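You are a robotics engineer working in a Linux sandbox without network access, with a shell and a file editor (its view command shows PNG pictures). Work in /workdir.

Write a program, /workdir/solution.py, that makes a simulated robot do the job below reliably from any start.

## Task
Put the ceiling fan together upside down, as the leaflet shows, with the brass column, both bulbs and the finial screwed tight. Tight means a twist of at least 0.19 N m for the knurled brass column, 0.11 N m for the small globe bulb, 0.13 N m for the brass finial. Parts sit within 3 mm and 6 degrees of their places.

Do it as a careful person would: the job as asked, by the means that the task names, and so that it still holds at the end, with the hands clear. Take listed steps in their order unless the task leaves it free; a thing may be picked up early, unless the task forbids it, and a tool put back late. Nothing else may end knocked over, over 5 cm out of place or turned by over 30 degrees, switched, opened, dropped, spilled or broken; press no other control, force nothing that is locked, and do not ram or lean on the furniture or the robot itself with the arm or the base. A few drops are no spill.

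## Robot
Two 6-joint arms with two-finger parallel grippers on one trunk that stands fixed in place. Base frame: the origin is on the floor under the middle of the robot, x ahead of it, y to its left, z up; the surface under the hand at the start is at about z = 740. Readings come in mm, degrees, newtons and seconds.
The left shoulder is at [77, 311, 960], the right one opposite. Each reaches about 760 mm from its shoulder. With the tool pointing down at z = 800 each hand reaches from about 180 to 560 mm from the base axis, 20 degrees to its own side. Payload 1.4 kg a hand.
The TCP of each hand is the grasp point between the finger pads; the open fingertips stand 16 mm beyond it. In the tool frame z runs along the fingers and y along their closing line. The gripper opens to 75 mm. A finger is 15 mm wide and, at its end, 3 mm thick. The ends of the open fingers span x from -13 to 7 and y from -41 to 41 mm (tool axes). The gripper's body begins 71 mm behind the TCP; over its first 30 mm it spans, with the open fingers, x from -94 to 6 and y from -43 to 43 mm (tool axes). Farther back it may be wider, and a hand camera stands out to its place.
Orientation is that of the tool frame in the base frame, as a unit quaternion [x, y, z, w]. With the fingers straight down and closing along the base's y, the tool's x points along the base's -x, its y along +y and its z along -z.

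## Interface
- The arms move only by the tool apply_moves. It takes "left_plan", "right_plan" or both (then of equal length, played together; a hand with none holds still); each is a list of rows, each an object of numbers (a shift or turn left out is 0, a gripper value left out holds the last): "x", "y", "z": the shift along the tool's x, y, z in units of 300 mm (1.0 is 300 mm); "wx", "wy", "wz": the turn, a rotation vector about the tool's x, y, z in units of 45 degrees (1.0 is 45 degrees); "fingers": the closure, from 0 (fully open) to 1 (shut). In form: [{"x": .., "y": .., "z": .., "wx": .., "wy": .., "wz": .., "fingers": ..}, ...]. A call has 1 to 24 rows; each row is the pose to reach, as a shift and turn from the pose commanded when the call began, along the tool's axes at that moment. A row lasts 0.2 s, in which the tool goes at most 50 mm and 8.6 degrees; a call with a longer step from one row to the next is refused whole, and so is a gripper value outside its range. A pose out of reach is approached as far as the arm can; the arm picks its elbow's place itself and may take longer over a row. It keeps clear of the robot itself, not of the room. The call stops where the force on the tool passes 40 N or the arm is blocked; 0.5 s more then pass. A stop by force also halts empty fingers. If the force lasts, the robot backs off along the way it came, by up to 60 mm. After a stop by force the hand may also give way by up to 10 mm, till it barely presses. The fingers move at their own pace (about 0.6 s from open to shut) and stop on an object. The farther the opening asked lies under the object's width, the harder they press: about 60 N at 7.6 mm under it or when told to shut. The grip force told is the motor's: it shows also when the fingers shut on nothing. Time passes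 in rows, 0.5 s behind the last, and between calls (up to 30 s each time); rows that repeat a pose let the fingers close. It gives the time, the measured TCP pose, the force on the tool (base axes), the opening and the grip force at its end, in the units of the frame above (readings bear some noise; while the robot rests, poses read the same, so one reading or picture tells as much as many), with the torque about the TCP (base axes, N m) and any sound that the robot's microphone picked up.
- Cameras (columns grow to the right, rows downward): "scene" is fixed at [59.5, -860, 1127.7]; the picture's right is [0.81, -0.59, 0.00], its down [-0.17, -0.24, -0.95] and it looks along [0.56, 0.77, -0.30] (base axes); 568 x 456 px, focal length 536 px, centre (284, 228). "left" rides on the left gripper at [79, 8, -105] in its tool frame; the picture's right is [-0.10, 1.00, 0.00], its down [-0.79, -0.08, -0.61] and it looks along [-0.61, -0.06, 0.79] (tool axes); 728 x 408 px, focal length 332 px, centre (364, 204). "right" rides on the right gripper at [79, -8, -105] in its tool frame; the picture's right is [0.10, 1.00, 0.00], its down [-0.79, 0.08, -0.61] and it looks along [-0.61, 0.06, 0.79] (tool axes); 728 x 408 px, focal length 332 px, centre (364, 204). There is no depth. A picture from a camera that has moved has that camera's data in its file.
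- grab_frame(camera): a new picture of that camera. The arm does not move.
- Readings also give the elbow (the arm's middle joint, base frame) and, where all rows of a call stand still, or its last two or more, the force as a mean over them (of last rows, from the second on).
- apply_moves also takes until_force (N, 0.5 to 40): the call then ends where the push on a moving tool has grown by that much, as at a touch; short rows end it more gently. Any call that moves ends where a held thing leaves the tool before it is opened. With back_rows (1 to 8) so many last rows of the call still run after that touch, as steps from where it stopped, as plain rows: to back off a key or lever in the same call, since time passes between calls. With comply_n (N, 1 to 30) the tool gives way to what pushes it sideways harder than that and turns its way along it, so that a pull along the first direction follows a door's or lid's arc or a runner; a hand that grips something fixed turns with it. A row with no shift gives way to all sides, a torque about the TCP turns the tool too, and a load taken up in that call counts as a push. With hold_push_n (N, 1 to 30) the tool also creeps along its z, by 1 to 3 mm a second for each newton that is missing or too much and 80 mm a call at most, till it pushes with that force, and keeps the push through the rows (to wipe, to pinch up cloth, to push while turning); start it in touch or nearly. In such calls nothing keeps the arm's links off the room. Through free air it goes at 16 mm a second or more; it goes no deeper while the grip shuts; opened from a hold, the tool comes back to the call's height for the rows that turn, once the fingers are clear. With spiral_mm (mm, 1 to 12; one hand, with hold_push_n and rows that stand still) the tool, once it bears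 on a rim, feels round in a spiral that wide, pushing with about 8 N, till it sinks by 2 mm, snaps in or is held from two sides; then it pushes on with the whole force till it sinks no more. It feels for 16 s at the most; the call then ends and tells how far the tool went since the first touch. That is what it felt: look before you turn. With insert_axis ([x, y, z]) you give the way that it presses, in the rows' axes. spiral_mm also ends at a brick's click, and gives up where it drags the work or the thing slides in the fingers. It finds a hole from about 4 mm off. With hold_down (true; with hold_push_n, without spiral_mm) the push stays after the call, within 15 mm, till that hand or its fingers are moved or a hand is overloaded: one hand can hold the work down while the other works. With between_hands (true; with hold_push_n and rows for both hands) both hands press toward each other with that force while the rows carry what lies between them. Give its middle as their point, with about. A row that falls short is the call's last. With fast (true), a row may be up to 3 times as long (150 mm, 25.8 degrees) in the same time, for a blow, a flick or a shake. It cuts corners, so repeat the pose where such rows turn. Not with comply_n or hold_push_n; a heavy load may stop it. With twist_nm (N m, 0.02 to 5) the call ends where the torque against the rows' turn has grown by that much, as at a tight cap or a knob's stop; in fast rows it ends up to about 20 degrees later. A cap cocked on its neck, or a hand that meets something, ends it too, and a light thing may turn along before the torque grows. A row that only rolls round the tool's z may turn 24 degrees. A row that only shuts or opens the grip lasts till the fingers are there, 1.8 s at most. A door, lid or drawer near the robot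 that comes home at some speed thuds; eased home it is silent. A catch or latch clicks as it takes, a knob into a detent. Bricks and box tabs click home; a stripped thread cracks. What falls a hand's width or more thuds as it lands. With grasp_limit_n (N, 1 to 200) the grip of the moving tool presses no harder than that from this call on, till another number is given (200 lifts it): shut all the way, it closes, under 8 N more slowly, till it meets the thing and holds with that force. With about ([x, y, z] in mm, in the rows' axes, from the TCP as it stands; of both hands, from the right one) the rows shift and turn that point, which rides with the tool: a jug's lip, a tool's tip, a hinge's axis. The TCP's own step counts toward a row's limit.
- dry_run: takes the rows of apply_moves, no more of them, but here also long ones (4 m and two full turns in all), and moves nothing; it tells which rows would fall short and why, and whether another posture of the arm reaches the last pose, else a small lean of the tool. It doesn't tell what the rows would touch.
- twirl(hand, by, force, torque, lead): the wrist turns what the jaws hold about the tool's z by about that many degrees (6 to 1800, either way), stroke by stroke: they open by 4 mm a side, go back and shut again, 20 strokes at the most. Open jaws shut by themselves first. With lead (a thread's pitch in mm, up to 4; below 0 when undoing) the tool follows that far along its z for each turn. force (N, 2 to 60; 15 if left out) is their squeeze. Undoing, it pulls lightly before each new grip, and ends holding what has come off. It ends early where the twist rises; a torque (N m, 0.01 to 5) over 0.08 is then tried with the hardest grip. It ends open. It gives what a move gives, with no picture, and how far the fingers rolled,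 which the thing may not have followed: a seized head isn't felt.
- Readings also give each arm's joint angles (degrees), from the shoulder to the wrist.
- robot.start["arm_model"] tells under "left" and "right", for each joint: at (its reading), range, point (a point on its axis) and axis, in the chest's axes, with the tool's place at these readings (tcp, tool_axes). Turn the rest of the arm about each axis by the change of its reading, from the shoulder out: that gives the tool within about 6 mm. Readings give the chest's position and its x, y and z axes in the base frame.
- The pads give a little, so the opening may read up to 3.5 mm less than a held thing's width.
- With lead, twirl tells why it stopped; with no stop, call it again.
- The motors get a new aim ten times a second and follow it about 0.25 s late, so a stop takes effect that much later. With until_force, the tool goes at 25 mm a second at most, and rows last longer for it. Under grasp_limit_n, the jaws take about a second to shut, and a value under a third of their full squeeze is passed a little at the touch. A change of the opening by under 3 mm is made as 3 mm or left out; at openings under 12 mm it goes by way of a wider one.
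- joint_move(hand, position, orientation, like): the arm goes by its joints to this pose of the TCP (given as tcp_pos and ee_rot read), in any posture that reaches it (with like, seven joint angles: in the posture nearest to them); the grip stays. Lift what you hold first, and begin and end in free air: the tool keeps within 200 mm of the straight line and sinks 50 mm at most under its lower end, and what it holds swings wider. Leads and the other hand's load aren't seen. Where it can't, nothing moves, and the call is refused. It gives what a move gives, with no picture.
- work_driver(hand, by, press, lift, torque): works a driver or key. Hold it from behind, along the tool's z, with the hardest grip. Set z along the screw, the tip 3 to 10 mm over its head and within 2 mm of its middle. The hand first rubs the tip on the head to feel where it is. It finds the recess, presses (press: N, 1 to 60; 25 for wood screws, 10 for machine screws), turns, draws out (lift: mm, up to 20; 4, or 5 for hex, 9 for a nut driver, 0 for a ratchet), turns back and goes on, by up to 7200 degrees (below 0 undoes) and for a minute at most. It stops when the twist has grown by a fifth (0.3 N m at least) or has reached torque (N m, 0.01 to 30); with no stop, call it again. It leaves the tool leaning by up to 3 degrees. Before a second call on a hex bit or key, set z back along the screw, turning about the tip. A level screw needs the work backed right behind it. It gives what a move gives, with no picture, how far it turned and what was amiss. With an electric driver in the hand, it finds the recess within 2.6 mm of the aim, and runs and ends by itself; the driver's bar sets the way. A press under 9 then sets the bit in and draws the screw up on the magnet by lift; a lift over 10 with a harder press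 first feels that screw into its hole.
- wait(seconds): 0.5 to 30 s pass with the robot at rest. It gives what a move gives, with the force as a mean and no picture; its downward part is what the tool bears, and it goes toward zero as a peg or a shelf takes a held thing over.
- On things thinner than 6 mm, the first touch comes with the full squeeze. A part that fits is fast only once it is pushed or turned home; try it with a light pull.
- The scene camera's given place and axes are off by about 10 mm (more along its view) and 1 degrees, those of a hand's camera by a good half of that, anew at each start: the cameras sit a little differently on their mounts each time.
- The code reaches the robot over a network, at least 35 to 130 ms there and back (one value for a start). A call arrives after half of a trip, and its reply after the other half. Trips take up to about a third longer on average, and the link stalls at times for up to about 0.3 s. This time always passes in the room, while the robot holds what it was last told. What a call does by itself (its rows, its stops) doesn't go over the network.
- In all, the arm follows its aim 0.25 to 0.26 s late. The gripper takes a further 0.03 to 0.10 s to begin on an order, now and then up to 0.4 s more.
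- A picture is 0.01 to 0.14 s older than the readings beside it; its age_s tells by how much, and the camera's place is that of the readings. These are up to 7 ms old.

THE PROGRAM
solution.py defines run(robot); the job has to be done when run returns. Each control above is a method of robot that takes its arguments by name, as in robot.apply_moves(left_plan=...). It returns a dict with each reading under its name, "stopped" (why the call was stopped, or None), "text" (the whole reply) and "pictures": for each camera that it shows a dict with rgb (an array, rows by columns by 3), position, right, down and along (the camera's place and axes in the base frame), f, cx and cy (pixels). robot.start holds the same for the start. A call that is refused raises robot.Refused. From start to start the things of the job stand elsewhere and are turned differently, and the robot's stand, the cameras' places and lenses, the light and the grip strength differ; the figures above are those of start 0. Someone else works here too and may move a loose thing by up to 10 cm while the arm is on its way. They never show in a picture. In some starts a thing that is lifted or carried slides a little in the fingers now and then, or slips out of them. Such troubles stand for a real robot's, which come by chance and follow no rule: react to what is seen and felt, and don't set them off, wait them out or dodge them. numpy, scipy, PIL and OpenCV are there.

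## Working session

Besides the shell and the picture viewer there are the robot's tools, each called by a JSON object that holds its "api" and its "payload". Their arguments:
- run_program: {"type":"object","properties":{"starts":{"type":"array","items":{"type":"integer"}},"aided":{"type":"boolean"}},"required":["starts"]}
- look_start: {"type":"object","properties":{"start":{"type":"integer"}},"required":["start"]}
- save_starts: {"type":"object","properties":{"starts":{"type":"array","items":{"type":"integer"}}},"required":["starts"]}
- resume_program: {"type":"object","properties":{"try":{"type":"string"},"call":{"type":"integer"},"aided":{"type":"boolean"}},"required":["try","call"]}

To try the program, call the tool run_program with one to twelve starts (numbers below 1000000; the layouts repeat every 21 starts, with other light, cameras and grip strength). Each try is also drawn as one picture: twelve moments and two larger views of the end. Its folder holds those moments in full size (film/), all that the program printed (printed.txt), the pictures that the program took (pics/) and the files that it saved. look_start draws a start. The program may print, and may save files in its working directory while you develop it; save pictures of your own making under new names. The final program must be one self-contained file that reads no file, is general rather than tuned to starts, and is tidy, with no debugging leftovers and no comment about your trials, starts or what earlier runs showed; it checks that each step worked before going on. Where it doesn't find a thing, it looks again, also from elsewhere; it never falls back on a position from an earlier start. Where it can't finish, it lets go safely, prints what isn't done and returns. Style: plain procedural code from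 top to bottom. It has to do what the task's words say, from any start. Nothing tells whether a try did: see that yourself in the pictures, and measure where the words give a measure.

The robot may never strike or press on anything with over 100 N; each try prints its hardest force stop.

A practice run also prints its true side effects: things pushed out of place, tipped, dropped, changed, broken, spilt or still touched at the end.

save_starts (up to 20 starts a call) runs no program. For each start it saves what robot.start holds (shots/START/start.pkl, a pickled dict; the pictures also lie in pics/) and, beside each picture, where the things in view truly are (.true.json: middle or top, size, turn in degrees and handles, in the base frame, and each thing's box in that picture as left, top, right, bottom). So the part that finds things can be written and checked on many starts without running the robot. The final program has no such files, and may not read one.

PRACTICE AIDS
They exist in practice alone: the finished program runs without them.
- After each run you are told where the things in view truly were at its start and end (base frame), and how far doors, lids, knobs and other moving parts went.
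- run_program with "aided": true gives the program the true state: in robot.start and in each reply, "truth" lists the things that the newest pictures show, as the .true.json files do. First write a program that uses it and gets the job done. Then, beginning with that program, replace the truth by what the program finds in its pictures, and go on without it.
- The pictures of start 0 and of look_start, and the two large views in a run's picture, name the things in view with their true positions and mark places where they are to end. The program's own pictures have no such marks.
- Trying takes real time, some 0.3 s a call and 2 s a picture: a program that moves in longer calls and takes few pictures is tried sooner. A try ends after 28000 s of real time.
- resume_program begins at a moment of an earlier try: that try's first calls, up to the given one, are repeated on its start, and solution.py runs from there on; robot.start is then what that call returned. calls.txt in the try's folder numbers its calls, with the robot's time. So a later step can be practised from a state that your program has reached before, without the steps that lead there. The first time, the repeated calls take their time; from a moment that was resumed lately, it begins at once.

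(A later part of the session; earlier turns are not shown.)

```bash
cd /workdir && cat src/g_room.py src/h_move.py src/i_find.py
```

```text
# ---------------------------------------------------------------- room to move
# Scenes are lists of (shape, pose) that an arm has to keep clear of.

PEDESTAL = bulk(block(-200, 160, 500, 600, 870))
FELT_BODY = bulk(block(-245, 245, 520, -30, 0))
TABLE_BODY = bulk(block(-400, 600, 900, -40, TABLE - FELT))
WALL = bulk(block(-600, 600, 100, -9, 95))


def other_hand(hand):
    return HANDS[hand == "left"]


def ground():
    return [(FELT_BODY, pose_of_frame("board")), (TABLE_BODY, pose_of_frame("board"))]


def body_of(name, pose=None):
    return SHAPES[kind_of(name)], pose_of_frame(name) if pose is None else pose


@lru_cache(maxsize=None)
def berth_shape(radius):
    """The room round an elbow and its forearm that the robot does not let the other arm enter."""
    return bulk(moved(lathe([(radius / 2, -radius), (radius, -radius / 2), (radius, 160)]), spin(Y, -14)))


def arm_scene(hand, angles):
    """An arm in a posture, with its load."""
    links = true_links(hand, angles)
    return [(shape, links[link] @ pose) for shape, link, pose in bodies_of(hand)] + [(berth_shape(job.berth), links[2])]


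def scene_of(without=(), arm=None):
    """The standing parts, what may lie beyond the board's sides and back, and an arm."""
    scene = [body_of(name) for name in parts() if name not in without and job.frames[name][0] not in HANDS]
    walls = pose_of_frame("board") @ np.array([shift(795 * Y), shift(-795 * Y), shift(420 * X) @ spin(Z, 90)])
    return scene + [(PEDESTAL, np.eye(4))] + [(WALL, pose) for pose in walls] + (arm_scene(arm, job.angles[arm]) if arm else [])


def skin_of(shape):
    if "skin" not in shape:
        shape["skin"] = skin(shape, 30 if any(shape is link for link in ARM_SHAPES.values()) else 9)
    return shape["skin"]


def gaps(points, scene, reach):
    """For each row of points, its least distance to the scene, up to reach."""
    least = np.full(len(points), float(reach))
    rows, points = np.repeat(np.arange(len(points)), points.shape[1]), points.reshape(-1, 3)
    order = np.argsort(points[:, 2])
    rows, points = rows[order], points[order]
    for shape, pose in scene:
        corners = apply(pose, np.vstack(shape["solids"]))
        low, high = corners.min(0) - reach, corners.max(0) + reach
        below = points[:np.searchsorted(points[:, 2], high[2])]
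        near = np.flatnonzero(((below > low) & (below < high)).all(1))
        local = apply(inv(pose), points[near])
        for planes, middle, radius in hulls(shape) if len(near) else []:
            close = np.flatnonzero(length(local - middle) < radius + reach)
            np.minimum.at(least, rows[near[close]], (local[close] @ planes[:, :3].T + planes[:, 3]).max(1))
    return least


def points_of(bodies, links):
    return np.concatenate([apply(links[:, link] @ pose, skin_of(shape)) for shape, link, pose in bodies], 1)


def clearance(hand, angles, scene, reach=30):
    """The room that the arm and its load have in each of these postures."""
    points = points_of(bodies_of(hand)[1:], true_links(hand, np.reshape(angles, (-1, 6))))
    return gaps(points.astype(np.float32), scene + ground(), reach).reshape(np.shape(angles)[:-1])


def comfort(hand, stages, scene, close, opening):
    """How well the empty hand can pass through stages of poses, from 0 (not at all) to 1.

    The fingertips have to keep well off the scene, but may come near the close bodies and brush the ground.
    """
    angles = angles_for(hand, np.asarray(stages))
    ease = ((leeway(angles).min(0) - 1) / 12).clip(0, 1)
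    least = np.ones(len(ease))
    for postures in angles:
        able = np.flatnonzero(ease * least)
        if len(able):
            links = true_links(hand, postures[able])
            points = points_of(bodies_of(hand, opening)[1:5], links).astype(np.float32)
            tips = length(points[0] - links[0, 6, :3, 3]) < opening / 2 + 18
            rooms = [(gaps(points[:, tips], close, 3) - 0.3) / 2, (gaps(points[:, tips], ground(), 3) + 1) / 3,
                     (gaps(points[:, tips], scene, 8) - 1) / 7, (gaps(points[:, ~tips], scene + close + ground(), 12) - 2) / 10]
            least[able] = np.minimum(least[able], np.clip(rooms, 0, 1).prod(0))
    return ease * least


def leeway(angles):
    """How far a posture is from the joints' limits."""
    return np.minimum(angles - LOWEST, HIGHEST - angles).min(-1)


def between(a, b, step):
    """Postures from a to b, without a, at most step degrees apart."""
    count = int(np.abs(b - a).max() / step) + 1
    return a + (b - a) * np.arange(1, count + 1)[:, None] / count


def straight(a, b, step=4.0):
    """Poses on the straight way from a to b, without a."""
    way, swing = b[:3, 3] - a[:3, 3], turn_of(b @ inv(a))
    count = int(max(length(way), 2 * length(swing)) / step) + 1
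    part = np.arange(1, count + 1)[:, None] / count
    return shift(way * part) @ turn(swing * part, a[:3, 3]) @ a


def route(hand, goal):
    """A path of postures to the goal that keeps clear of everything, by a lazily checked road map."""
    scene, ends = scene_of(arm=other_hand(hand)), np.array([job.angles[hand], goal])
    room = clearance(hand, ends, scene)
    tools = true_links(hand, ends)[:, 6]
    lifted = angles_for(hand, shift(np.outer([25, 50, 90, 150], Z))[:, None] @ tools)
    lifted = np.vstack([*lifted, *(ends - np.outer([6, 15, 30], np.eye(6)[1])[:, None])])
    dice = np.random.default_rng(0)
    around = ends[0] + dice.random((160, 1)) * (ends[1] - ends[0]) + dice.normal(size=(160, 6)) * 18 - [0, 18, 0, 0, 0, 0]
    nodes, checked = ends, {}
    for more, wanted in ((ends[:0], 20), (lifted, 20), (around[:40], 20), (around[40:], 20), (ends[:0], 6)):
        more = more[leeway(more) > -5].clip(LOWEST, HIGHEST)
        nodes = np.vstack([nodes, more[clearance(hand, more, scene) > 15] if len(more) else more])
        costs = 10 + length((nodes[:, None] - nodes) * [1.5, 1.5, 1.2, 0.7, 0.7, 0.5])
        for _ in range(40):
            for a, b in [pair for pair, least in checked.items() if least < wanted]:
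                costs[a, b] = costs[b, a] = np.inf
            before = dijkstra(costs, indices=1, return_predecessors=True)[1]
            if before[0] < 0:
                break
            stops = [0]
            while stops[-1] != 1:
                stops.append(before[stops[-1]])
            for pair in zip(stops, stops[1:]):
                if pair not in checked:
                    path = between(*nodes[list(pair)], 2.5)
                    away = length(true_links(hand, path)[:, None, 6, :3, 3] - tools[:, :3, 3])
                    rooms = clearance(hand, path, scene, reach=20)
                    checked[pair] = np.where(rooms < (room - 2 + 0.15 * away).min(1), rooms, 20).min()
                if checked[pair] < wanted:
                    break
            else:
                return nodes[stops[1:]]
    raise Failed("no free way for the %s arm" % hand)


# ---------------------------------------------------------------- moving the soft arms
# A joint is a spring with friction, so its aim has to lead the wanted angle: by the friction
# in the direction of motion, by its speed, and by the torque that it is to give.

STIFFNESS = np.array([1.4, 1.4, 1.4, 0.175, 0.175, 0.175])      # N m per degree
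FRICTION = np.array([0.5, 0.05, 0.3, 0.65, 0.62, 0.6])          # degrees
LOAD_FRICTION = np.array([0, 0.155, 0.13, 0.15, 0.15, 0])       # degrees per N m
SAG = np.array([0, -0.15, -0.2, 0.1, 0, 0])                     # degrees
LEAD = np.array([0.06, 0.06, 0.06, 0.18, 0.2, 0.2])             # seconds
ROW = 0.2                                                       # seconds


def tool_of(hand):
    return pose_of_frame(hand)


def aim_at_rest(hand):
    """Makes the commanded pose known again, by commanding the one that the hand has."""
    pose = link_poses(hand, job.angles[hand])[6]
    job.aims[hand] = pose
    try:
        take_readings(job.robot.joint_move(hand=hand, position=pose[:3, 3].tolist(),
                                           orientation=Rotation.from_matrix(pose[:3, :3]).as_quat().tolist()))
    except job.robot.Refused:
        pass


def play(hand, aims, **options):
    """Sends joint aims as rows, adding rows where a step would be too long."""
    poses = [job.aims[hand]]
    for pose in link_poses(hand, np.clip(aims, LOWEST - [0, 0, 7, 0, 0, 0], HIGHEST))[:, 6]:
        step = six_of(inv(poses[-1]) @ pose)
        count = int(max(length(step[:3]) / 48, length(step[3:]) / 8.3)) + 1
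        poses += [poses[-1] @ nudge(step * k / count) for k in range(1, count)] + [pose]
    for first in range(1, len(poses), 24):
        rows = six_of(inv(poses[first - 1]) @ np.array(poses[first:first + 24])) / [300, 300, 300, 45, 45, 45]
        plan = [dict(zip(("x", "y", "z", "wx", "wy", "wz"), row)) for row in rows.tolist()]
        take_readings(job.robot.apply_moves(**{hand + "_plan": plan}, **options))
        job.aims[hand] = poses[first + len(plan) - 1]
        if job.reply["stopped"] or "out of reach" in job.reply["text"]:
            reason = job.reply["stopped"] or "it fell short of its aim"
            job.berth += 10 * ("other arm" in job.reply["text"])
            aim_at_rest(hand)
            raise Failed("the %s arm was stopped: %s" % (hand, reason))


def drive(hand, angles, push=0 * Z, twist=0.0, free=True):
    """Takes the joints through one posture a row, pressing with a force and a twist about the vertical.

    It leaves them at rest. After a free move it learns how much more lead each joint needs hereabouts.
    """
    moves = np.diff(np.vstack([job.angles[hand], angles]), axis=0)
    sides, run = np.sign(moves.round(3)) * (np.abs(moves).sum(0) > 0.15), np.abs(moves[0])
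    for k in range(1, len(sides)):
        sides[k] = np.where(sides[k], sides[k], sides[k - 1])
        run = np.abs(moves[k]) + run * (sides[k] == sides[k - 1])
    more = job.more_lead[hand] * np.exp(-np.abs(angles - job.angles[hand]) / 30)[:, None]
    poses = link_poses(hand, angles)
    torques = joint_torques(poses, poses[:, 6, :3, 3], push[..., None, :], twist * Z) - load_torques(hand, poses)
    resting = angles + torques / STIFFNESS + SAG + more.mean(1)
    friction = FRICTION + LOAD_FRICTION * np.abs(weight_torques(hand, angles)) + (more[:, 1] - more[:, 0]) / 2
    moving = resting + friction * sides
    speeds = (moves + np.vstack([moves[1:], np.zeros(6)])) / 2 / ROW
    job.more_lead[hand] = more[-1]
    play(hand, np.vstack([moving + LEAD * speeds, moving[-1], moving[-1], resting[-1]]))
    if free:
        short = (angles[-1] - job.angles[hand]).clip(-0.7, 0.7) * (run > 0.55)
        more[-1, (sides[-1] > 0) * 1, range(6)] += short * [0.6, 0.7, 0.7, 0.4, 0.4, 0.5]
        job.more_lead[hand] = more[-1].clip(-1, 1)


def follow(hand, path, pace=1.0, **options):
    """Moves through a path of postures, easing in and out."""
    corners = np.vstack([job.angles[hand], path])
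    path = np.vstack([corners[0]] + [between(a, b, 2.0) for a, b in zip(corners, corners[1:])])
    tools = link_poses(hand, path)[:, 6]
    steps = six_of(inv(tools[:-1]) @ tools[1:])
    rows = np.maximum.reduce([length(steps[:, :3]) / 34, length(steps[:, 3:]) / 6.5, np.abs(np.diff(path, axis=0)).max(1) / 8])
    gone = np.r_[0, np.cumsum(rows + 1e-6)] / pace
    count = int(gone[-1]) + 2
    speed = np.minimum(np.minimum(np.arange(count) + 0.7, np.arange(count)[::-1] + 0.5) / 2, 1)
    marks = np.cumsum(speed) / speed.sum() * gone[-1]
    drive(hand, np.array([np.interp(marks, gone, joint) for joint in path.T]).T, **options)


def settle(hand, goal, joints=(0, 1, 2, 3, 4, 5)):
    """Backs these joints off and brings them to a nearby goal from above, the same way each time."""
    chosen = np.isin(range(6), joints)
    backs = np.outer([0.8, 1, 1, 0.55, 0.2, 0], [0.6, 0.8, 0.8, 1.2, 1.1, 1.1])
    drive(hand, np.where(chosen, goal - backs, job.angles[hand]))


def slide(hand, tool, pace=0.5, **options):
    """Moves the tool straight to a pose."""
    follow(hand, angles_for(hand, straight(tool_of(hand), tool)), pace, **options)


def travel(hand, angles):
    if np.abs(angles - job.angles[hand]).max() > 0.5:
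        follow(hand, route(hand, angles), free=False)


def pause(seconds=0.5):
    take_readings(job.robot.wait(seconds=seconds))


def set_fingers(hand, opening, squeeze=200):
    take_readings(job.robot.apply_moves(**{hand + "_plan": [dict(fingers=1 - opening / 75)]}, grasp_limit_n=squeeze))


def picture_from(hand):
    return prepare(job.robot.grab_frame(camera=hand)["pictures"][hand])


def viewpoint(hand, target, score, scene, distances, pitches, swept=()):
    """A posture from which the hand's camera has a free view of the target points, and that scores well."""
    middle = target.mean(0)
    yaw, pitch, distance = (a.ravel() for a in np.meshgrid(
        heading(middle - SHOULDERS[hand]) + np.arange(-90, 91, 15), pitches, distances))
    tools = tool_pose(0 * Z, yaw, pitch)
    eyes = middle - rotate(tools, [-0.37, 0, 0.93]) * distance[:, None]
    tools[:, :3, 3] = eyes - rotate(tools, job.frames[hand + " camera"][1][:3, 3])
    angles = angles_for(hand, tools)
    scores = score(eyes) - np.abs(angles - job.angles[hand]).max(1) / 400
    order = np.flatnonzero(leeway(angles) > 4)
    best = (-np.inf, None)
    for k in order[np.argsort(-scores[order])]:
        if scores[k] > best[0] and clearance(hand, angles[k], [*scene, *swept]) >= 25:
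            behind = np.zeros(len(target), bool)
            for shape, pose in scene:
                behind |= hidden(apply(inv(pose), target), apply(inv(pose), eyes[k]), shape, -0.5)
            best = max(best, (scores[k] - 2 * behind.mean(), angles[k]), key=lambda pair: pair[0])
    return best[1]


# ---------------------------------------------------------------- finding the parts
# Tints are brightness, red over green and green over blue, as logarithms against the felt's. Each kind of part
# has a spot with the tints that it may show there, and ways to rest, each with the headings to try.

TINTS = dict(felt=(0, 0, 0), shadow=(-0.5, 0.04, 0.03), white=(0.12, -0.07, -0.13), black=(-1.1, -0.06, -0.14),
             red=(-0.5, 0.16, -0.14), amber=(0.1, 0.17, 0.36), brass=(-0.55, 0.26, 1.0))
SPOTS = dict(motor=(130 * Z, "black"), pan=(3 * Z + 28 * X, "white"), cover=(10 * Z - 42 * X, "white"),
             shade=(50 * Z, "amber"), column=(28 * Z, "brass"), paddle=(170 * X, "red white"),
             washer=(6 * Z - 10 * X, "black"), bulb=(38.6 * Z, "white"), finial=(9 * Z, "brass"))
RESTS = dict(motor=[(np.eye(4), range(0, 90, 15))], pan=[(np.eye(4), range(0, 180, 20))],
             cover=[(np.eye(4), [0])], shade=[(np.eye(4), [0])], washer=[(np.eye(4), [0])],
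             column=[(np.eye(4), [0]), (shift(12.05 * Z) @ spin(Y, 90) @ shift(-28 * Z), range(0, 360, 15))],
             bulb=[(shift(16 * Z) @ spin(Y, 74) @ shift(-38.6 * Z), range(0, 360, 20))],
             finial=[(np.eye(4), [0]), (shift(12 * Z) @ spin(Y, 90) @ shift(-9 * Z), range(0, 360, 20))],
             paddle=[(shift(5 * Z) @ spin(Y, 4) @ spin(X, -11) @ shift(-170 * X), range(0, 360, 5))])
STANDS = [shift(-200.3, y, 24.4) @ spin(Y, 3) for y in (-450, -325, 325, 450)]
NAMES = ["motor", "shade", "pan", "cover", "column", "paddle 1", "paddle 2", "paddle 3", "paddle 4",
         "washer", "finial", "bulb 1", "bulb 2"]


def grid(half_x, half_y, step):
    x, y = np.meshgrid(np.arange(-half_x, half_x + 1, step), np.arange(-half_y, half_y + 1, step))
    return np.c_[x.ravel(), y.ravel(), np.zeros(x.size)]


def tints_at(picture, points, blinds):
    """The tints at these points in the camera's frame, and which of the points are in plain view."""
    pixels = project(picture, points)
    shown = inside(picture, pixels) & (points[:, 2] > 25)
    for shape, pose, margin in blinds:
        shown[shown] = ~hidden(apply(inv(pose), points[shown]), inv(pose)[:3, 3], shape, margin)
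    columns, rows = np.round(pixels * shown[:, None]).astype(int).T
    return np.log(picture["rgb"][rows, columns] + 4) @ [[0.5, 1, 0], [0.5, -1, 1], [0, 0, -1]], shown


def resting_place(name, pose):
    """A part's place on the board. On the felt its height and tilt are known; over the edge or beside it, less so."""
    extent = np.abs(apply(pose, skin_of(SHAPES[kind_of(name)]))).max(0)
    if name == "motor":
        return "board", pose, [30, 30, 0.2, 0.1, 0.1, 8]
    if kind_of(name) == "paddle":
        return "board", pose, [6, 6, 5, 6, 6, 4]
    if extent[0] > 241 or extent[1] > 516:
        return "board", shift(-4 * Z) @ pose, [6, 6, 4, 14, 14, 10]
    tilt = 0.2 if pose[2, 2] > 0.999 else 1.5
    return "board", pose, [6, 6, 0.3, tilt, tilt, 10]


def unclaimed(name, spots):
    """Which spots on the board may be a paddle's own: those of no other one, and at first only on its stand's side."""
    free = (spots[:, 1] * STANDS[int(name[-1]) - 1][1, 3] > 0) | (name in job.last_seen)
    for other, stand in zip(ORDER, STANDS):
        pose = inv(pose_of_frame("board")) @ pose_of_frame(other) if other in job.frames else stand
        free &= (other == name) | (length((spots - apply(pose, SPOTS["paddle"][0]))[:, :2]) > 50)
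    return free


def likely_poses(picture, camera, name):
    """Resting poses on the board at which the picture shows the tint and the lines of a part, the best first."""
    back = inv(pose_of_frame(camera + " camera"))
    board = back @ pose_of_frame("board")
    blinds = [(shape, back @ pose, margin + 3) for shape, pose, margin in blinds_for(camera, name)]
    tints, shown = tints_at(picture, apply(board, grid(230, 500, 20)), blinds)
    if shown.sum() < 10:
        return []
    palette = np.median(tints[shown], 0) + np.array(list(TINTS.values()))
    (spot, own), found = SPOTS[kind_of(name)], []
    for rest, headings in RESTS[kind_of(name)]:
        points = grid(252, 620, 4) - 24 * X + Z * apply(rest, spot)[2]
        seen, height = apply(board, points), inv(board)[2, 3]
        tints, shown = tints_at(picture, seen * height / max(height - points[0, 2], 1), blinds)
        nearest = np.array(list(TINTS))[length((tints[:, None] - palette) * [0.25, 1, 1]).argmin(1)]
        points = points[shown & np.isin(nearest, own.split()) & (length(seen) < 650)]
        points = points[unclaimed(name, points)] if kind_of(name) == "paddle" else points
        tiles = np.unique(points // 90, axis=0, return_inverse=True)[1].ravel()
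        for tile in np.flatnonzero(np.bincount(tiles) > 2):
            for turned in spin(Z, list(headings)) @ rest:
                poses = shift(points[tiles == tile] - apply(turned, spot)) @ turned
                lines = visible_lines(picture, SHAPES[kind_of(name)], board @ poses[len(poses) // 2], [])
                if lines["weights"].sum() > 8:
                    some = {key: values[::1 + len(values) // 50] for key, values in lines.items()}
                    scores = (overlap(picture, some, board @ poses, 2.5) - 0.3) * np.sqrt(lines["weights"].sum())
                    found.append((scores.max(), poses[scores.argmax()]))
    return [pose for _, pose in sorted(found, key=lambda pair: -pair[0])[:10]]


def plain_amount(name):
    """How much of a part's lines has to be in view to tell whether it is there."""
    return 16 if WEIGHTS.get(kind_of(name), 20) < 0.5 else 40


def hunt(picture, camera, name):
    """Searches a picture for a part whose place is not known. A paddle is sought in its stand first.

    A part that was lost over its seat may also be in it.
    """
    if kind_of(name) == "paddle":
        attach(name, "board", STANDS[int(name[-1]) - 1], [1.5, 1.5, 1, 2, 1.5, 2])
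        seen = fit(picture, camera, name)
        if seen.share > 0.4 and seen.amount > 50:
            return sight(picture, camera, name)
        del job.frames[name]
        if seen.amount < 50:
            return seen
    places = [resting_place(name, pose) for pose in likely_poses(picture, camera, name)]
    if name in job.seats and name in job.last_seen:
        carrier, pose = job.seats[name]
        if length((job.last_seen[name] - apply(pose_of_frame(carrier) @ pose, middle_of(name)))[:2]) < 25:
            places.append((carrier, shift(2 * Z) @ pose, SEATS[kind_of(name)].play + [0, 0, 3, 0, 0, 0]))
    if places:
        seen = try_places(picture, camera, name, places)
        if seen.share > 0.42 and seen.amount > plain_amount(name):
            return sight(picture, camera, name)
        del job.frames[name]
        return seen
```

```bash
cd /workdir && cat src/j_plan.py src/k_look.py
```

```text
# ---------------------------------------------------------------- choosing grasps and places
# A grasp is a pose of the tool in the part's frame. For each kind: the point gripped, where that lies between the
# pads, the part's width there, the squeeze, the step between like grasps round it, and the hand's pitches, best first.
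# A seat is a place in the fan: its height on the part that carries it, how far above that the hole is entered,
# how deep the part then sinks freely, how far above it the way down begins, the point of the part that enters,
# how far off that may be, and the play of the seated part.
# A thread has its tight twist, the squeeze and the greatest step of turn for that, how far above the grip's point
# it is tightened, how far below that it is rolled, and how far one rolling sinks it.

def grip(point, pad, width, opening, squeeze, step, pitches):
    return SimpleNamespace(point=point, pad=np.array(pad), width=width, opening=opening, squeeze=squeeze,
                           step=step, pitches=pitches)


def seat(carrier, height, entry, depth, above, tip, slack, play):
    return SimpleNamespace(carrier=carrier, height=height, entry=entry, depth=depth, above=above, tip=tip * Z,
                           slack=slack, play=np.repeat(play, [2, 1, 2, 1]))


def thread(tight, squeeze, step, above, below, advance):
    return SimpleNamespace(tight=tight, squeeze=squeeze, step=step, above=above, below=below, advance=advance)


GRIPS = dict(motor=grip(125 * Z, (-4, 0, 3), 12, 40, 200, 90, (44, 52, 36, 60)),
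             paddle=grip(26 * X + 8 * Z, (-3, 0, 6), 17, 38, 200, 180, (-12, -16, -8, -20, -4, 0, 6, 13, 20)),
             cover=grip(26 * Z, (-3, 0, 6), 54, 72, 60, 15, (48, 54, 42, 36, 60)),
             pan=grip(18.5 * Z, (-3, 0, 5), 32, 48, 60, 90, (48, 52, 44, 56, 38)),
             column=grip(34 * Z, (-3, 0, 8), 24, 46, 60, 15, (48, 54, 42, 60, 66, 72, 78)),
             bulb=grip(38.6 * Z, (-2, 0, 4), 32, 46, 40, 15, (58, 64, 52, 70, 46)),
             shade=grip(99.5 * Z, (-1, 0, 8), 38, 60, 60, 15, (60, 64, 56, 68, 50)),
             washer=grip(8.8 * Z, (0, 0, 11), 34, 52, 30, 15, (46, 50, 42, 38)),
             finial=grip(11 * Z, (-1, 0, 9), 24, 42, 40, 15, (68, 62, 74, 56, 50)))
SEATS = dict(paddle=seat("motor", SOCKET_TOP + 0.8, 20.2, 20, 45, -21, 0.7, (2, 3, 2.5, 3)),
             cover=seat("motor", COLLAR_TOP, 71.4, 71, 100, 0, 1.5, (1, 0.4, 0.3, 1)),
             pan=seat("motor", 134.4, 37.6, 37, 65, 0, 0.8, (0.3, 0.4, 0.4, 2)),
             column=seat("motor", 160.3, 11.7, 2.2, 40, 0, 0.8, (0.4, 1, 0.5, 1)),
             bulb=seat("pan", 11.2, 13.2, 6.6, 38, 1, 1, (0.6, 1.5, 1, 1)),
             shade=seat("column", -22.8, 36, 36, 140, 88, 0.5, (0.4, 0.7, 1.5, 1)),
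             washer=seat("column", 81.3, 19.6, 19, 45, 0, 0.7, (0.8, 0.7, 1, 1)),
             finial=seat("column", 90.2, 10.7, 4, 35, 0, 0.8, (0.4, 1, 1, 1)))
THREADS = dict(column=thread(0.19, 200, 8, 0, 9, 1.1), bulb=thread(0.11, 45, 3, 0, 8, 1.8),
               finial=thread(0.13, 200, 8, 3.5, 2, 0.9))
ORDER = ["paddle 1", "paddle 2", "paddle 3", "paddle 4", "cover", "pan", "column", "bulb 1", "bulb 2", "shade",
         "washer", "finial"]
LIFTS = np.array([0, 25, 55])
STROKE = 21.0                           # how far a finger slides along a part that it rolls
SWING = 22.0                            # how far a hand swings round a part that it grips and turns
SITE = np.array([478, 0, FELT])         # where both arms can work round the fan's axis


def is_round(name):
    return GRIPS[kind_of(name)].step < 90


def level(name):
    """Turns a round part's frame about its axis, so that its x points down, or ahead if it stands."""
    axes = pose_of_frame(name)[:3, :3]
    if is_round(name):
        parent, pose = job.frames[name]
        job.frames[name] = (parent, pose @ spin(Z, heading((X if axes[2, 2] > 0.9 else -Z) @ axes)))


def as_gripped(name, pose):
    """The pose in which a part is gripped. Level jaws roll a paddle that lies aslant upright as they shut."""
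    roll = np.degrees(np.arctan2(pose[2, 1], pose[2, 2]))
    return pose @ spin(X, -roll, GRIPS["paddle"].point) if kind_of(name) == "paddle" else pose


def fitting_grasps(name):
    """The grasps with which a part can be put into the fan, and the merit of each."""
    own = GRIPS[kind_of(name)]
    yaw, rank = (a.ravel() for a in np.meshgrid(np.arange(0, 360, own.step), range(len(own.pitches))))
    return tool_pose(own.point, yaw, np.array(own.pitches)[rank]) @ shift(-own.pad), 0.88 ** rank


def moving_grasps(name):
    """The grasps with which a part can be moved to another spot, and the merit of each."""
    own, pose, (grasps, merit) = GRIPS[kind_of(name)], pose_of_frame(name), fitting_grasps(name)
    if not is_round(name):
        return grasps, merit
    hands = [(pitch, 0, own.pad, 1) for pitch in (0, 15, 30, 42, 50)]
    if kind_of(name) == "bulb":
        hands += [(pitch, roll, np.array([3, 0, depth]), 0.65 - depth / 30) for depth in (6, 9, 12)
                  for pitch, roll in ((52, 0), (55, 0), (57, 15), (57, -15), (59, 25), (59, -25))]
    grasps, merits = [grasps], [0.8 * merit]
    for pitch, roll, pad, worth in hands:
        tools = tool_pose(apply(pose, own.point), heading(pose[:3, 1]) + np.arange(0, 360, 10), pitch)
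        more = inv(pose) @ tools @ spin(Z, roll) @ shift(-pad)
        askew = np.degrees(np.arcsin(np.abs(more[:, 2, 1]).clip(0, 1)))
        keep = askew < (70 if kind_of(name) == "bulb" else 12)
        grasps.append(more[keep])
        merits.append(worth * np.interp(askew[keep], [0, 30, 45, 55, 70], [1, 0.75, 0.3, 0.06, 0.01]))
    return np.vstack(grasps), np.concatenate(merits)


def retreat(tools):
    """The way along which a tool comes to a grasp and leaves it."""
    return unit(Z - 0.7 * tools[..., :3, 2])


def grasp_comfort(hand, name, pose, grasps, scene=None):
    """How well the open hand gets to each grasp of a part at this pose; a straight wrist and level jaws are best."""
    tools, scene = as_gripped(name, pose) @ grasps, scene_of([name]) if scene is None else scene
    stages = shift(np.multiply.outer(LIFTS, retreat(tools))) @ tools
    merit = (1 - np.abs(joint_angles(hand, tools)[:, 4:]).sum(1) / 500) * (1 - np.abs(tools[:, 2, 1]))
    return merit * comfort(hand, stages, scene, [body_of(name, pose)], GRIPS[kind_of(name)].opening)


def comfort_at_fan(hand, name, stages):
    fan = ["motor", *job.done]
    return comfort(hand, stages, scene_of([name, *fan]), [body_of(part) for part in fan], GRIPS[kind_of(name)].width + 12)


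def seat_poses(name):
    """The poses in which a part may sit in its seat, in the base frame."""
    carrier, pose = job.seats[name]
    return pose_of_frame(carrier) @ pose @ spin(Z, np.arange(0, 360, dict(paddle=360, pan=180).get(kind_of(name), 10)))


def seating_stages(name, poses):
    """The poses that a part passes through on its way into a seat, from the last to the first."""
    own = SEATS[kind_of(name)]
    steps = shift(np.outer([own.entry - own.depth, own.entry, own.above + 10], Z))
    steps = [steps[0] @ spin(Z, -SWING), *steps] if kind_of(name) in THREADS else steps
    return np.array([poses @ step for step in steps])


def best_seat_pose(hand, name, grasp):
    """The comfort and the pose of the best way to seat a part that is held with this grasp."""
    poses = seat_poses(name)
    wrist = np.abs(joint_angles(hand, poses @ grasp)[:, 4:]).sum(1)
    scores = comfort_at_fan(hand, name, seating_stages(name, poses) @ grasp) * (1 - wrist / 400)
    return scores.max(), poses[scores.argmax()]


def best_fitting_grasp(name):
    """The score, hand and grasp with which a part is best taken from where it is and seated."""
    level(name)
    grasps, merit = fitting_grasps(name)
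    best = (0, None, None)
    for hand in HANDS:
        scores = merit * grasp_comfort(hand, name, pose_of_frame(name), grasps)
        for k in np.argsort(-scores)[:12]:
            if scores[k] > best[0]:
                found = (scores[k] * best_seat_pose(hand, name, grasps[k])[0], hand, grasps[k])
                best = max(best, found, key=lambda plan: plan[0])
    return best


def fan_at(pose, paddles=(-125, -35, 55, 145)):
    """The motor with paddles in these sockets, as a scene."""
    sockets = spin(Z, list(paddles)) @ shift(SOCKET_AT, 0, SOCKET_TOP) if len(paddles) else []
    return [(SHAPES["motor"], pose)] + [(SHAPES["paddle"], pose @ socket) for socket in sockets]


def swept_by_fan():
    """What the motor and its paddles will yet pass through, as a scene."""
    if all(name in job.done for name in ORDER[:4]):
        return []
    way = [body for pose in straight(pose_of_frame("motor"), job.site, 25) for body in fan_at(pose, ())]
    return way + fan_at(job.site, (-150, -137, -125, *range(-95, 146, 15)))


def later_comfort(name, pose):
    """How well a part at this pose can be taken when its turn comes."""
    gone = ["motor", *ORDER[:ORDER.index(name) + 1]]
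    scene = scene_of([name]) if kind_of(name) == "paddle" else scene_of(gone) + fan_at(job.site)
    grasps, merit = fitting_grasps(name)
    return max((merit * grasp_comfort(hand, name, pose, grasps, scene)).max() for hand in HANDS)


def gap_of(name, poses, scene, reach):
    return gaps(apply(np.reshape(poses, (-1, 4, 4)), skin_of(SHAPES[kind_of(name)])), scene, reach)


def free_poses(hand, name):
    """Poses in which a part could be laid on the felt near an arm, the roomiest first."""
    board = pose_of_frame("board")
    size = 45 if kind_of(name) == "paddle" else length(skin_of(SHAPES[kind_of(name)])[:, :2]).max()
    spots = apply(board, grid(200 - size, 480 - size, 20))
    out = length((spots - SHOULDERS[hand])[:, :2])
    able = (out > 270) & (out < 480 + 2 * size) & (length(spots - apply(pose_of_frame(name), middle_of(name))) > 30)
    spots, out = spots[able], out[able]
    scene = scene_of([name]) + swept_by_fan() + job.shunned
    room = gaps(spots[:, None] + np.outer([8, 22, 50, 85], Z), scene, size + 60) - size
    poses = []
    for _ in range(7 if len(spots) else 0):
        k = np.argmax(room - np.abs(out - 380) / 8)
        if room[k] > 15:
            yaws = heading(spots[k] - SHOULDERS[hand]) + np.array([0, 30, -30, 60, -60, 90, -90, 135, -135, 180])
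            poses += [pose for rest, _ in RESTS[kind_of(name)] for pose in shift(spots[k]) @ spin(Z, yaws) @ rest]
        room[length(spots - spots[k]) < 45] = -np.inf
    poses = np.reshape(poses, (-1, 4, 4))
    if not len(poses):
        return poses
    on_board = (np.abs(apply(inv(board) @ poses, skin_of(SHAPES[kind_of(name)]))[..., :2]) < [240, 515]).all((1, 2))
    return poses[on_board & (gap_of(name, poses, scene, 10) >= 10)]


def best_move(name, hands, grasps, merits):
    """The score, hand, grasp and new pose with which a part is best laid down for later.

    The merits tell for each hand how good each grasp is to begin with.
    """
    best = (0, None, None, None)
    for hand, merit in zip(hands, merits):
        good = np.argsort(-merit)[:16]
        for pose in free_poses(hand, name) if merit.max() > best[0] else []:
            scores = merit[good] * grasp_comfort(hand, name, pose, grasps[good])
            if scores.max() > best[0]:
                found = (scores.max() * (0.02 + later_comfort(name, pose)), hand, grasps[good[scores.argmax()]], pose)
                best = max(best, found, key=lambda plan: plan[0])
            if best[0] > 0.5 * merit.max():
                break
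    return best


def choose_site():
    """Where to stand the motor: near the best spot and, if it can be, clear of the other parts."""
    spots = SITE + grid(45, 30, 3)
    costs = length(spots - SITE)
    costs[length(spots - apply(pose_of_frame("board"), DOWEL)) < 88] = np.inf
    for name in NAMES[1:]:
        costs += 12 * (gap_of(name, shift(-spots) @ pose_of_frame(name), fan_at(np.eye(4), ()), 20) < 9)
    job.site = shift(spots[costs.argmin()])


def best_stand(name, nominal):
    """The motor's pose, near the nominal one, in which a paddle is best put into its socket."""
    shifts, turns = grid(36, 36, 12), np.arange(-12, 13, 4)
    poses = (shift(shifts)[:, None] @ nominal @ spin(Z, turns)).reshape(-1, 4, 4)
    scores, (grasps, merit) = np.zeros(len(poses)), fitting_grasps(name)
    stages = shift(np.outer([0, SEATS["paddle"].above + 10], Z))[:, None] @ poses @ job.seats[name][1]
    for hand in HANDS:
        ease = leeway(angles_for(hand, stages[:, :, None] @ grasps)).min(0).clip(0, 14)
        scores = np.maximum(scores, (ease * merit * grasp_comfort(hand, name, pose_of_frame(name), grasps)).max(1))
    scores = (scores + 0.01) * (1 - length(shifts)[:, None] / 150 - np.abs(turns) / 100).ravel()
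    scores[length(poses[:, :3, 3] - apply(pose_of_frame("board"), DOWEL)) < 88] = 0
    others = [part for part in NAMES[1:] if is_loose(part) and part != name]
    sockets = [heading(job.seats[part][1][:3, 3]) for part in job.done]
    for k in np.argsort(-scores)[:40]:
        way = [body for pose in straight(pose_of_frame("motor"), poses[k], 20) for body in fan_at(pose, sockets)]
        way += fan_at(poses[k], [heading(job.seats[name][1][:3, 3])])
        if all(gap_of(part, pose_of_frame(part), way, 10) > 6 for part in others):
            return poses[k]
    return nominal


def best_shove(goal):
    """The hand and the grasp that take the motor farthest toward a pose, and how far along the way that is."""
    now, (grasps, merit) = pose_of_frame("motor"), fitting_grasps("motor")
    way, best = straight(now, goal, 12), (0, None, None, None)
    for hand in HANDS:
        scores = merit * grasp_comfort(hand, "motor", now, grasps)
        eased = np.minimum.accumulate(leeway(angles_for(hand, way[:, None] @ grasps)), 0) > 6
        gains = eased.mean(0) ** 2 * np.sqrt(scores)
        k = gains.argmax()
        if gains[k] > best[0]:
            best = (gains[k], hand, grasps[k], way[eased[:, k].sum() - 1])
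    return best[1:]


def best_turning_grasp(name):
    """The hand and the grasp that have most room to roll a part down its thread, and the grasp to tighten it."""
    own, (grasps, merit) = THREADS[kind_of(name)], fitting_grasps(name)
    grasps = shift(own.above * Z) @ grasps
    ahead = shift(unit(grasps[:, :3, 2] * [1, 1, 0]) * STROKE - own.below * Z)
    best = (0, None, None, None)
    for hand in HANDS:
        wrist = np.abs(joint_angles(hand, pose_of_frame(name) @ grasps)[:, 4:]).sum(1)
        for back in (0, SWING):
            stages = [pose @ step @ grasps for pose in (pose_of_frame(name), seat_pose(name))
                      for step in (ahead, spin(Z, back), spin(Z, back - SWING))]
            scores = np.sqrt(merit) * comfort_at_fan(hand, name, stages) * (1 - wrist / 250 - back / 200)
            found = (scores.max(), hand, grasps[scores.argmax()], spin(Z, back) @ grasps[scores.argmax()])
            best = max(best, found, key=lambda plan: plan[0])
    if best[1] is None:
        raise Failed("no hand has room to turn the %s" % name)
    return best[1:]


# ---------------------------------------------------------------- looking

def look(hand, *names):
    """Learns from a new picture where the fan and these parts are. Returns the fit of the last one."""
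    picture = picture_from(hand)
    return [sight(picture, hand, name) for name in ["motor", "board", *job.done, *names]][-1]


def is_loose(name):
    return name in job.frames and job.frames[name][0] == "board"


def lies_on_its_side(name):
    return is_round(name) and job.frames[name][1][2, 2] < 0.7


def forget(name):
    job.last_seen[name] = apply(pose_of_frame(name), middle_of(name))
    del job.frames[name]


def scan(hand, sought=None):
    """Looks in a new picture for every part, and anew for those that have left their places and for the sought one."""
    picture = picture_from(hand)
    for name in ["motor", "board", *NAMES[1:]]:
        if name not in job.frames:
            hunt(picture, hand, name)
        elif name == sought and is_loose(name):
            seek(picture, hand, name)
        elif name == "board" or job.frames[name][0] not in HANDS:
            seen = sight(picture, hand, name)
            if is_loose(name) and seen.amount > plain_amount(name):
                if seen.share < 0.25 or seen.share < 0.55 and seen.amount > 35 and lies_on_its_side(name):
                    seek(picture, hand, name)


def seek(picture, camera, name):
    """Finds a loose part again, whether or not it has been moved. One that is gone is forgotten."""
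    pose = job.frames[name][1]
    if name == "motor":
        kept = job.cov.copy()
        loosen(name, [45, 45, 0, 0, 0, 10])
        if sight(picture, camera, name, 0.5).share < 0.5:
            job.cov = kept
        return
    middle, spread = apply(pose, middle_of(name)), resting_place(name, pose)[2]
    turns = np.arange(0, 360, 30 if lies_on_its_side(name) else 360)
    seen = try_places(picture, camera, name, [("board", turned, spread) for turned in spin(Z, turns, middle) @ pose], 0.05)
    if seen.share < 0.65:
        places = [(*job.frames[name], spread)]
        places += [resting_place(name, other) for other in likely_poses(picture, camera, name)
                   if length(apply(other, middle_of(name)) - middle) < 140]
        seen = try_places(picture, camera, name, places, favour=0.1)
    if sight(picture, camera, name, 0.35).share < 0.35 and seen.amount > plain_amount(name):
        job.frames[name] = ("board", pose)
        forget(name)


def park(hand):
    """Takes an arm up beside the body, from where its camera overlooks its side of the board."""
    travel(hand, angles_for(hand, tool_pose(np.array([300, 350, 1020]) * mirror(hand), 0, 10)))


def survey():
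    """Looks the board over with both hands."""
    for hand in HANDS:
        for point, yaw, pitch in [((340, 130, 1020), -20, 5), ((500, 230, 1020), -10, 25), ((470, 400, 1000), 10, 20)]:
            travel(hand, angles_for(hand, tool_pose(point * mirror(hand), yaw * mirror(hand)[1], pitch)))
            scan(hand)
        park(hand)
        scan(hand)


def find(name):
    """Looks closely at one patch of the table after another till a part is found."""
    spots = apply(pose_of_frame("board"), grid(190, 540, 95)) + 12 * Z
    while name not in job.frames and len(spots):
        spot = spots[length(spots - job.last_seen.get(name, SITE)).argmin()]
        spots = spots[length(spots - spot) > 100]
        hand = HANDS[int(spot[1] < 0)]
        park(other_hand(hand))
        angles = viewpoint(hand, spot + grid(40, 40, 40), lambda eyes: unit(eyes - spot)[:, 2] - length(eyes - spot) / 500,
                           scene_of(arm=other_hand(hand)), distances=(250, 320, 400), pitches=(0, 15, 35, 50, 65))
        if angles is not None:
            travel(hand, angles)
            scan(hand)
    if name not in job.frames:
        raise Failed("the %s is nowhere to be seen" % name)


def grips(hand, name):
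    """Whether the opening is that of the part's width; a bulb may also be held aslant, by globe and neck."""
    return -5 < job.reply[hand + "_opening"] - GRIPS[kind_of(name)].width < (8 if kind_of(name) == "bulb" else 3.5)


def sight_held(picture, camera, name):
    """Learns how a held part sits in the fingers, where it may have slid."""
    hand, hold = job.frames[name]
    loosen(name, [0.3, 0.05, 0.3, 0.1, 0.4, 0.1])
    kept, seen = job.cov.copy(), fit(picture, camera, name)
    lower_down = shift(-3 * tool_of(hand)[2, :3] * [1, 0, 1]) @ hold
    slid = try_places(picture, camera, name, [(hand, lower_down, [7, 0.7, 7, 2, 7, 2])])
    if slid.share < max(0.4, seen.share + (0.18 if camera == hand else 0.05)) or slid.amount < 0.7 * seen.amount:
        job.frames[name], job.cov = (hand, hold), kept
    return sight(picture, camera, name)


def check_hold(hand, name, camera=None):
    """Makes sure that the hand still holds the part, and looks at the part and the fan."""
    if not grips(hand, name):
        raise Failed("the %s has left the hand" % name)
    camera = camera or hand
    picture = picture_from(camera)
    for part in ["motor", "board", *job.done]:
        sight(picture, camera, part)
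    sight_held(picture, camera, name)


def watch(hand, name, pose):
    """Takes a hand to where its camera sees the other one seat a part at this pose, from the side."""
    holder, own = other_hand(hand), SEATS[kind_of(name)]
    mouth = apply(pose, own.tip) + own.entry * Z
    across = unit(pose_of_frame(holder + " camera")[:3, 3] - mouth)
    postures = posture_for(holder, name, seating_stages(name, pose)[:-1])
    swept = [body for angles in postures for body in arm_scene(holder, angles)]

    def score(eyes):
        rays = unit(eyes - mouth)
        return -length(eyes - mouth) / 300 - np.abs(rays @ across) - np.abs(rays[:, 2] - 0.25)

    angles = viewpoint(hand, mouth + np.vstack([grid(8, 8, 16), 8 * Z, 16 * Z]), score, scene_of(arm=holder),
                       distances=(190, 215, 250, 320, 400), pitches=(20, 35, 50, 65, 80, 95), swept=swept)
    if angles is not None:
        travel(hand, angles)
```

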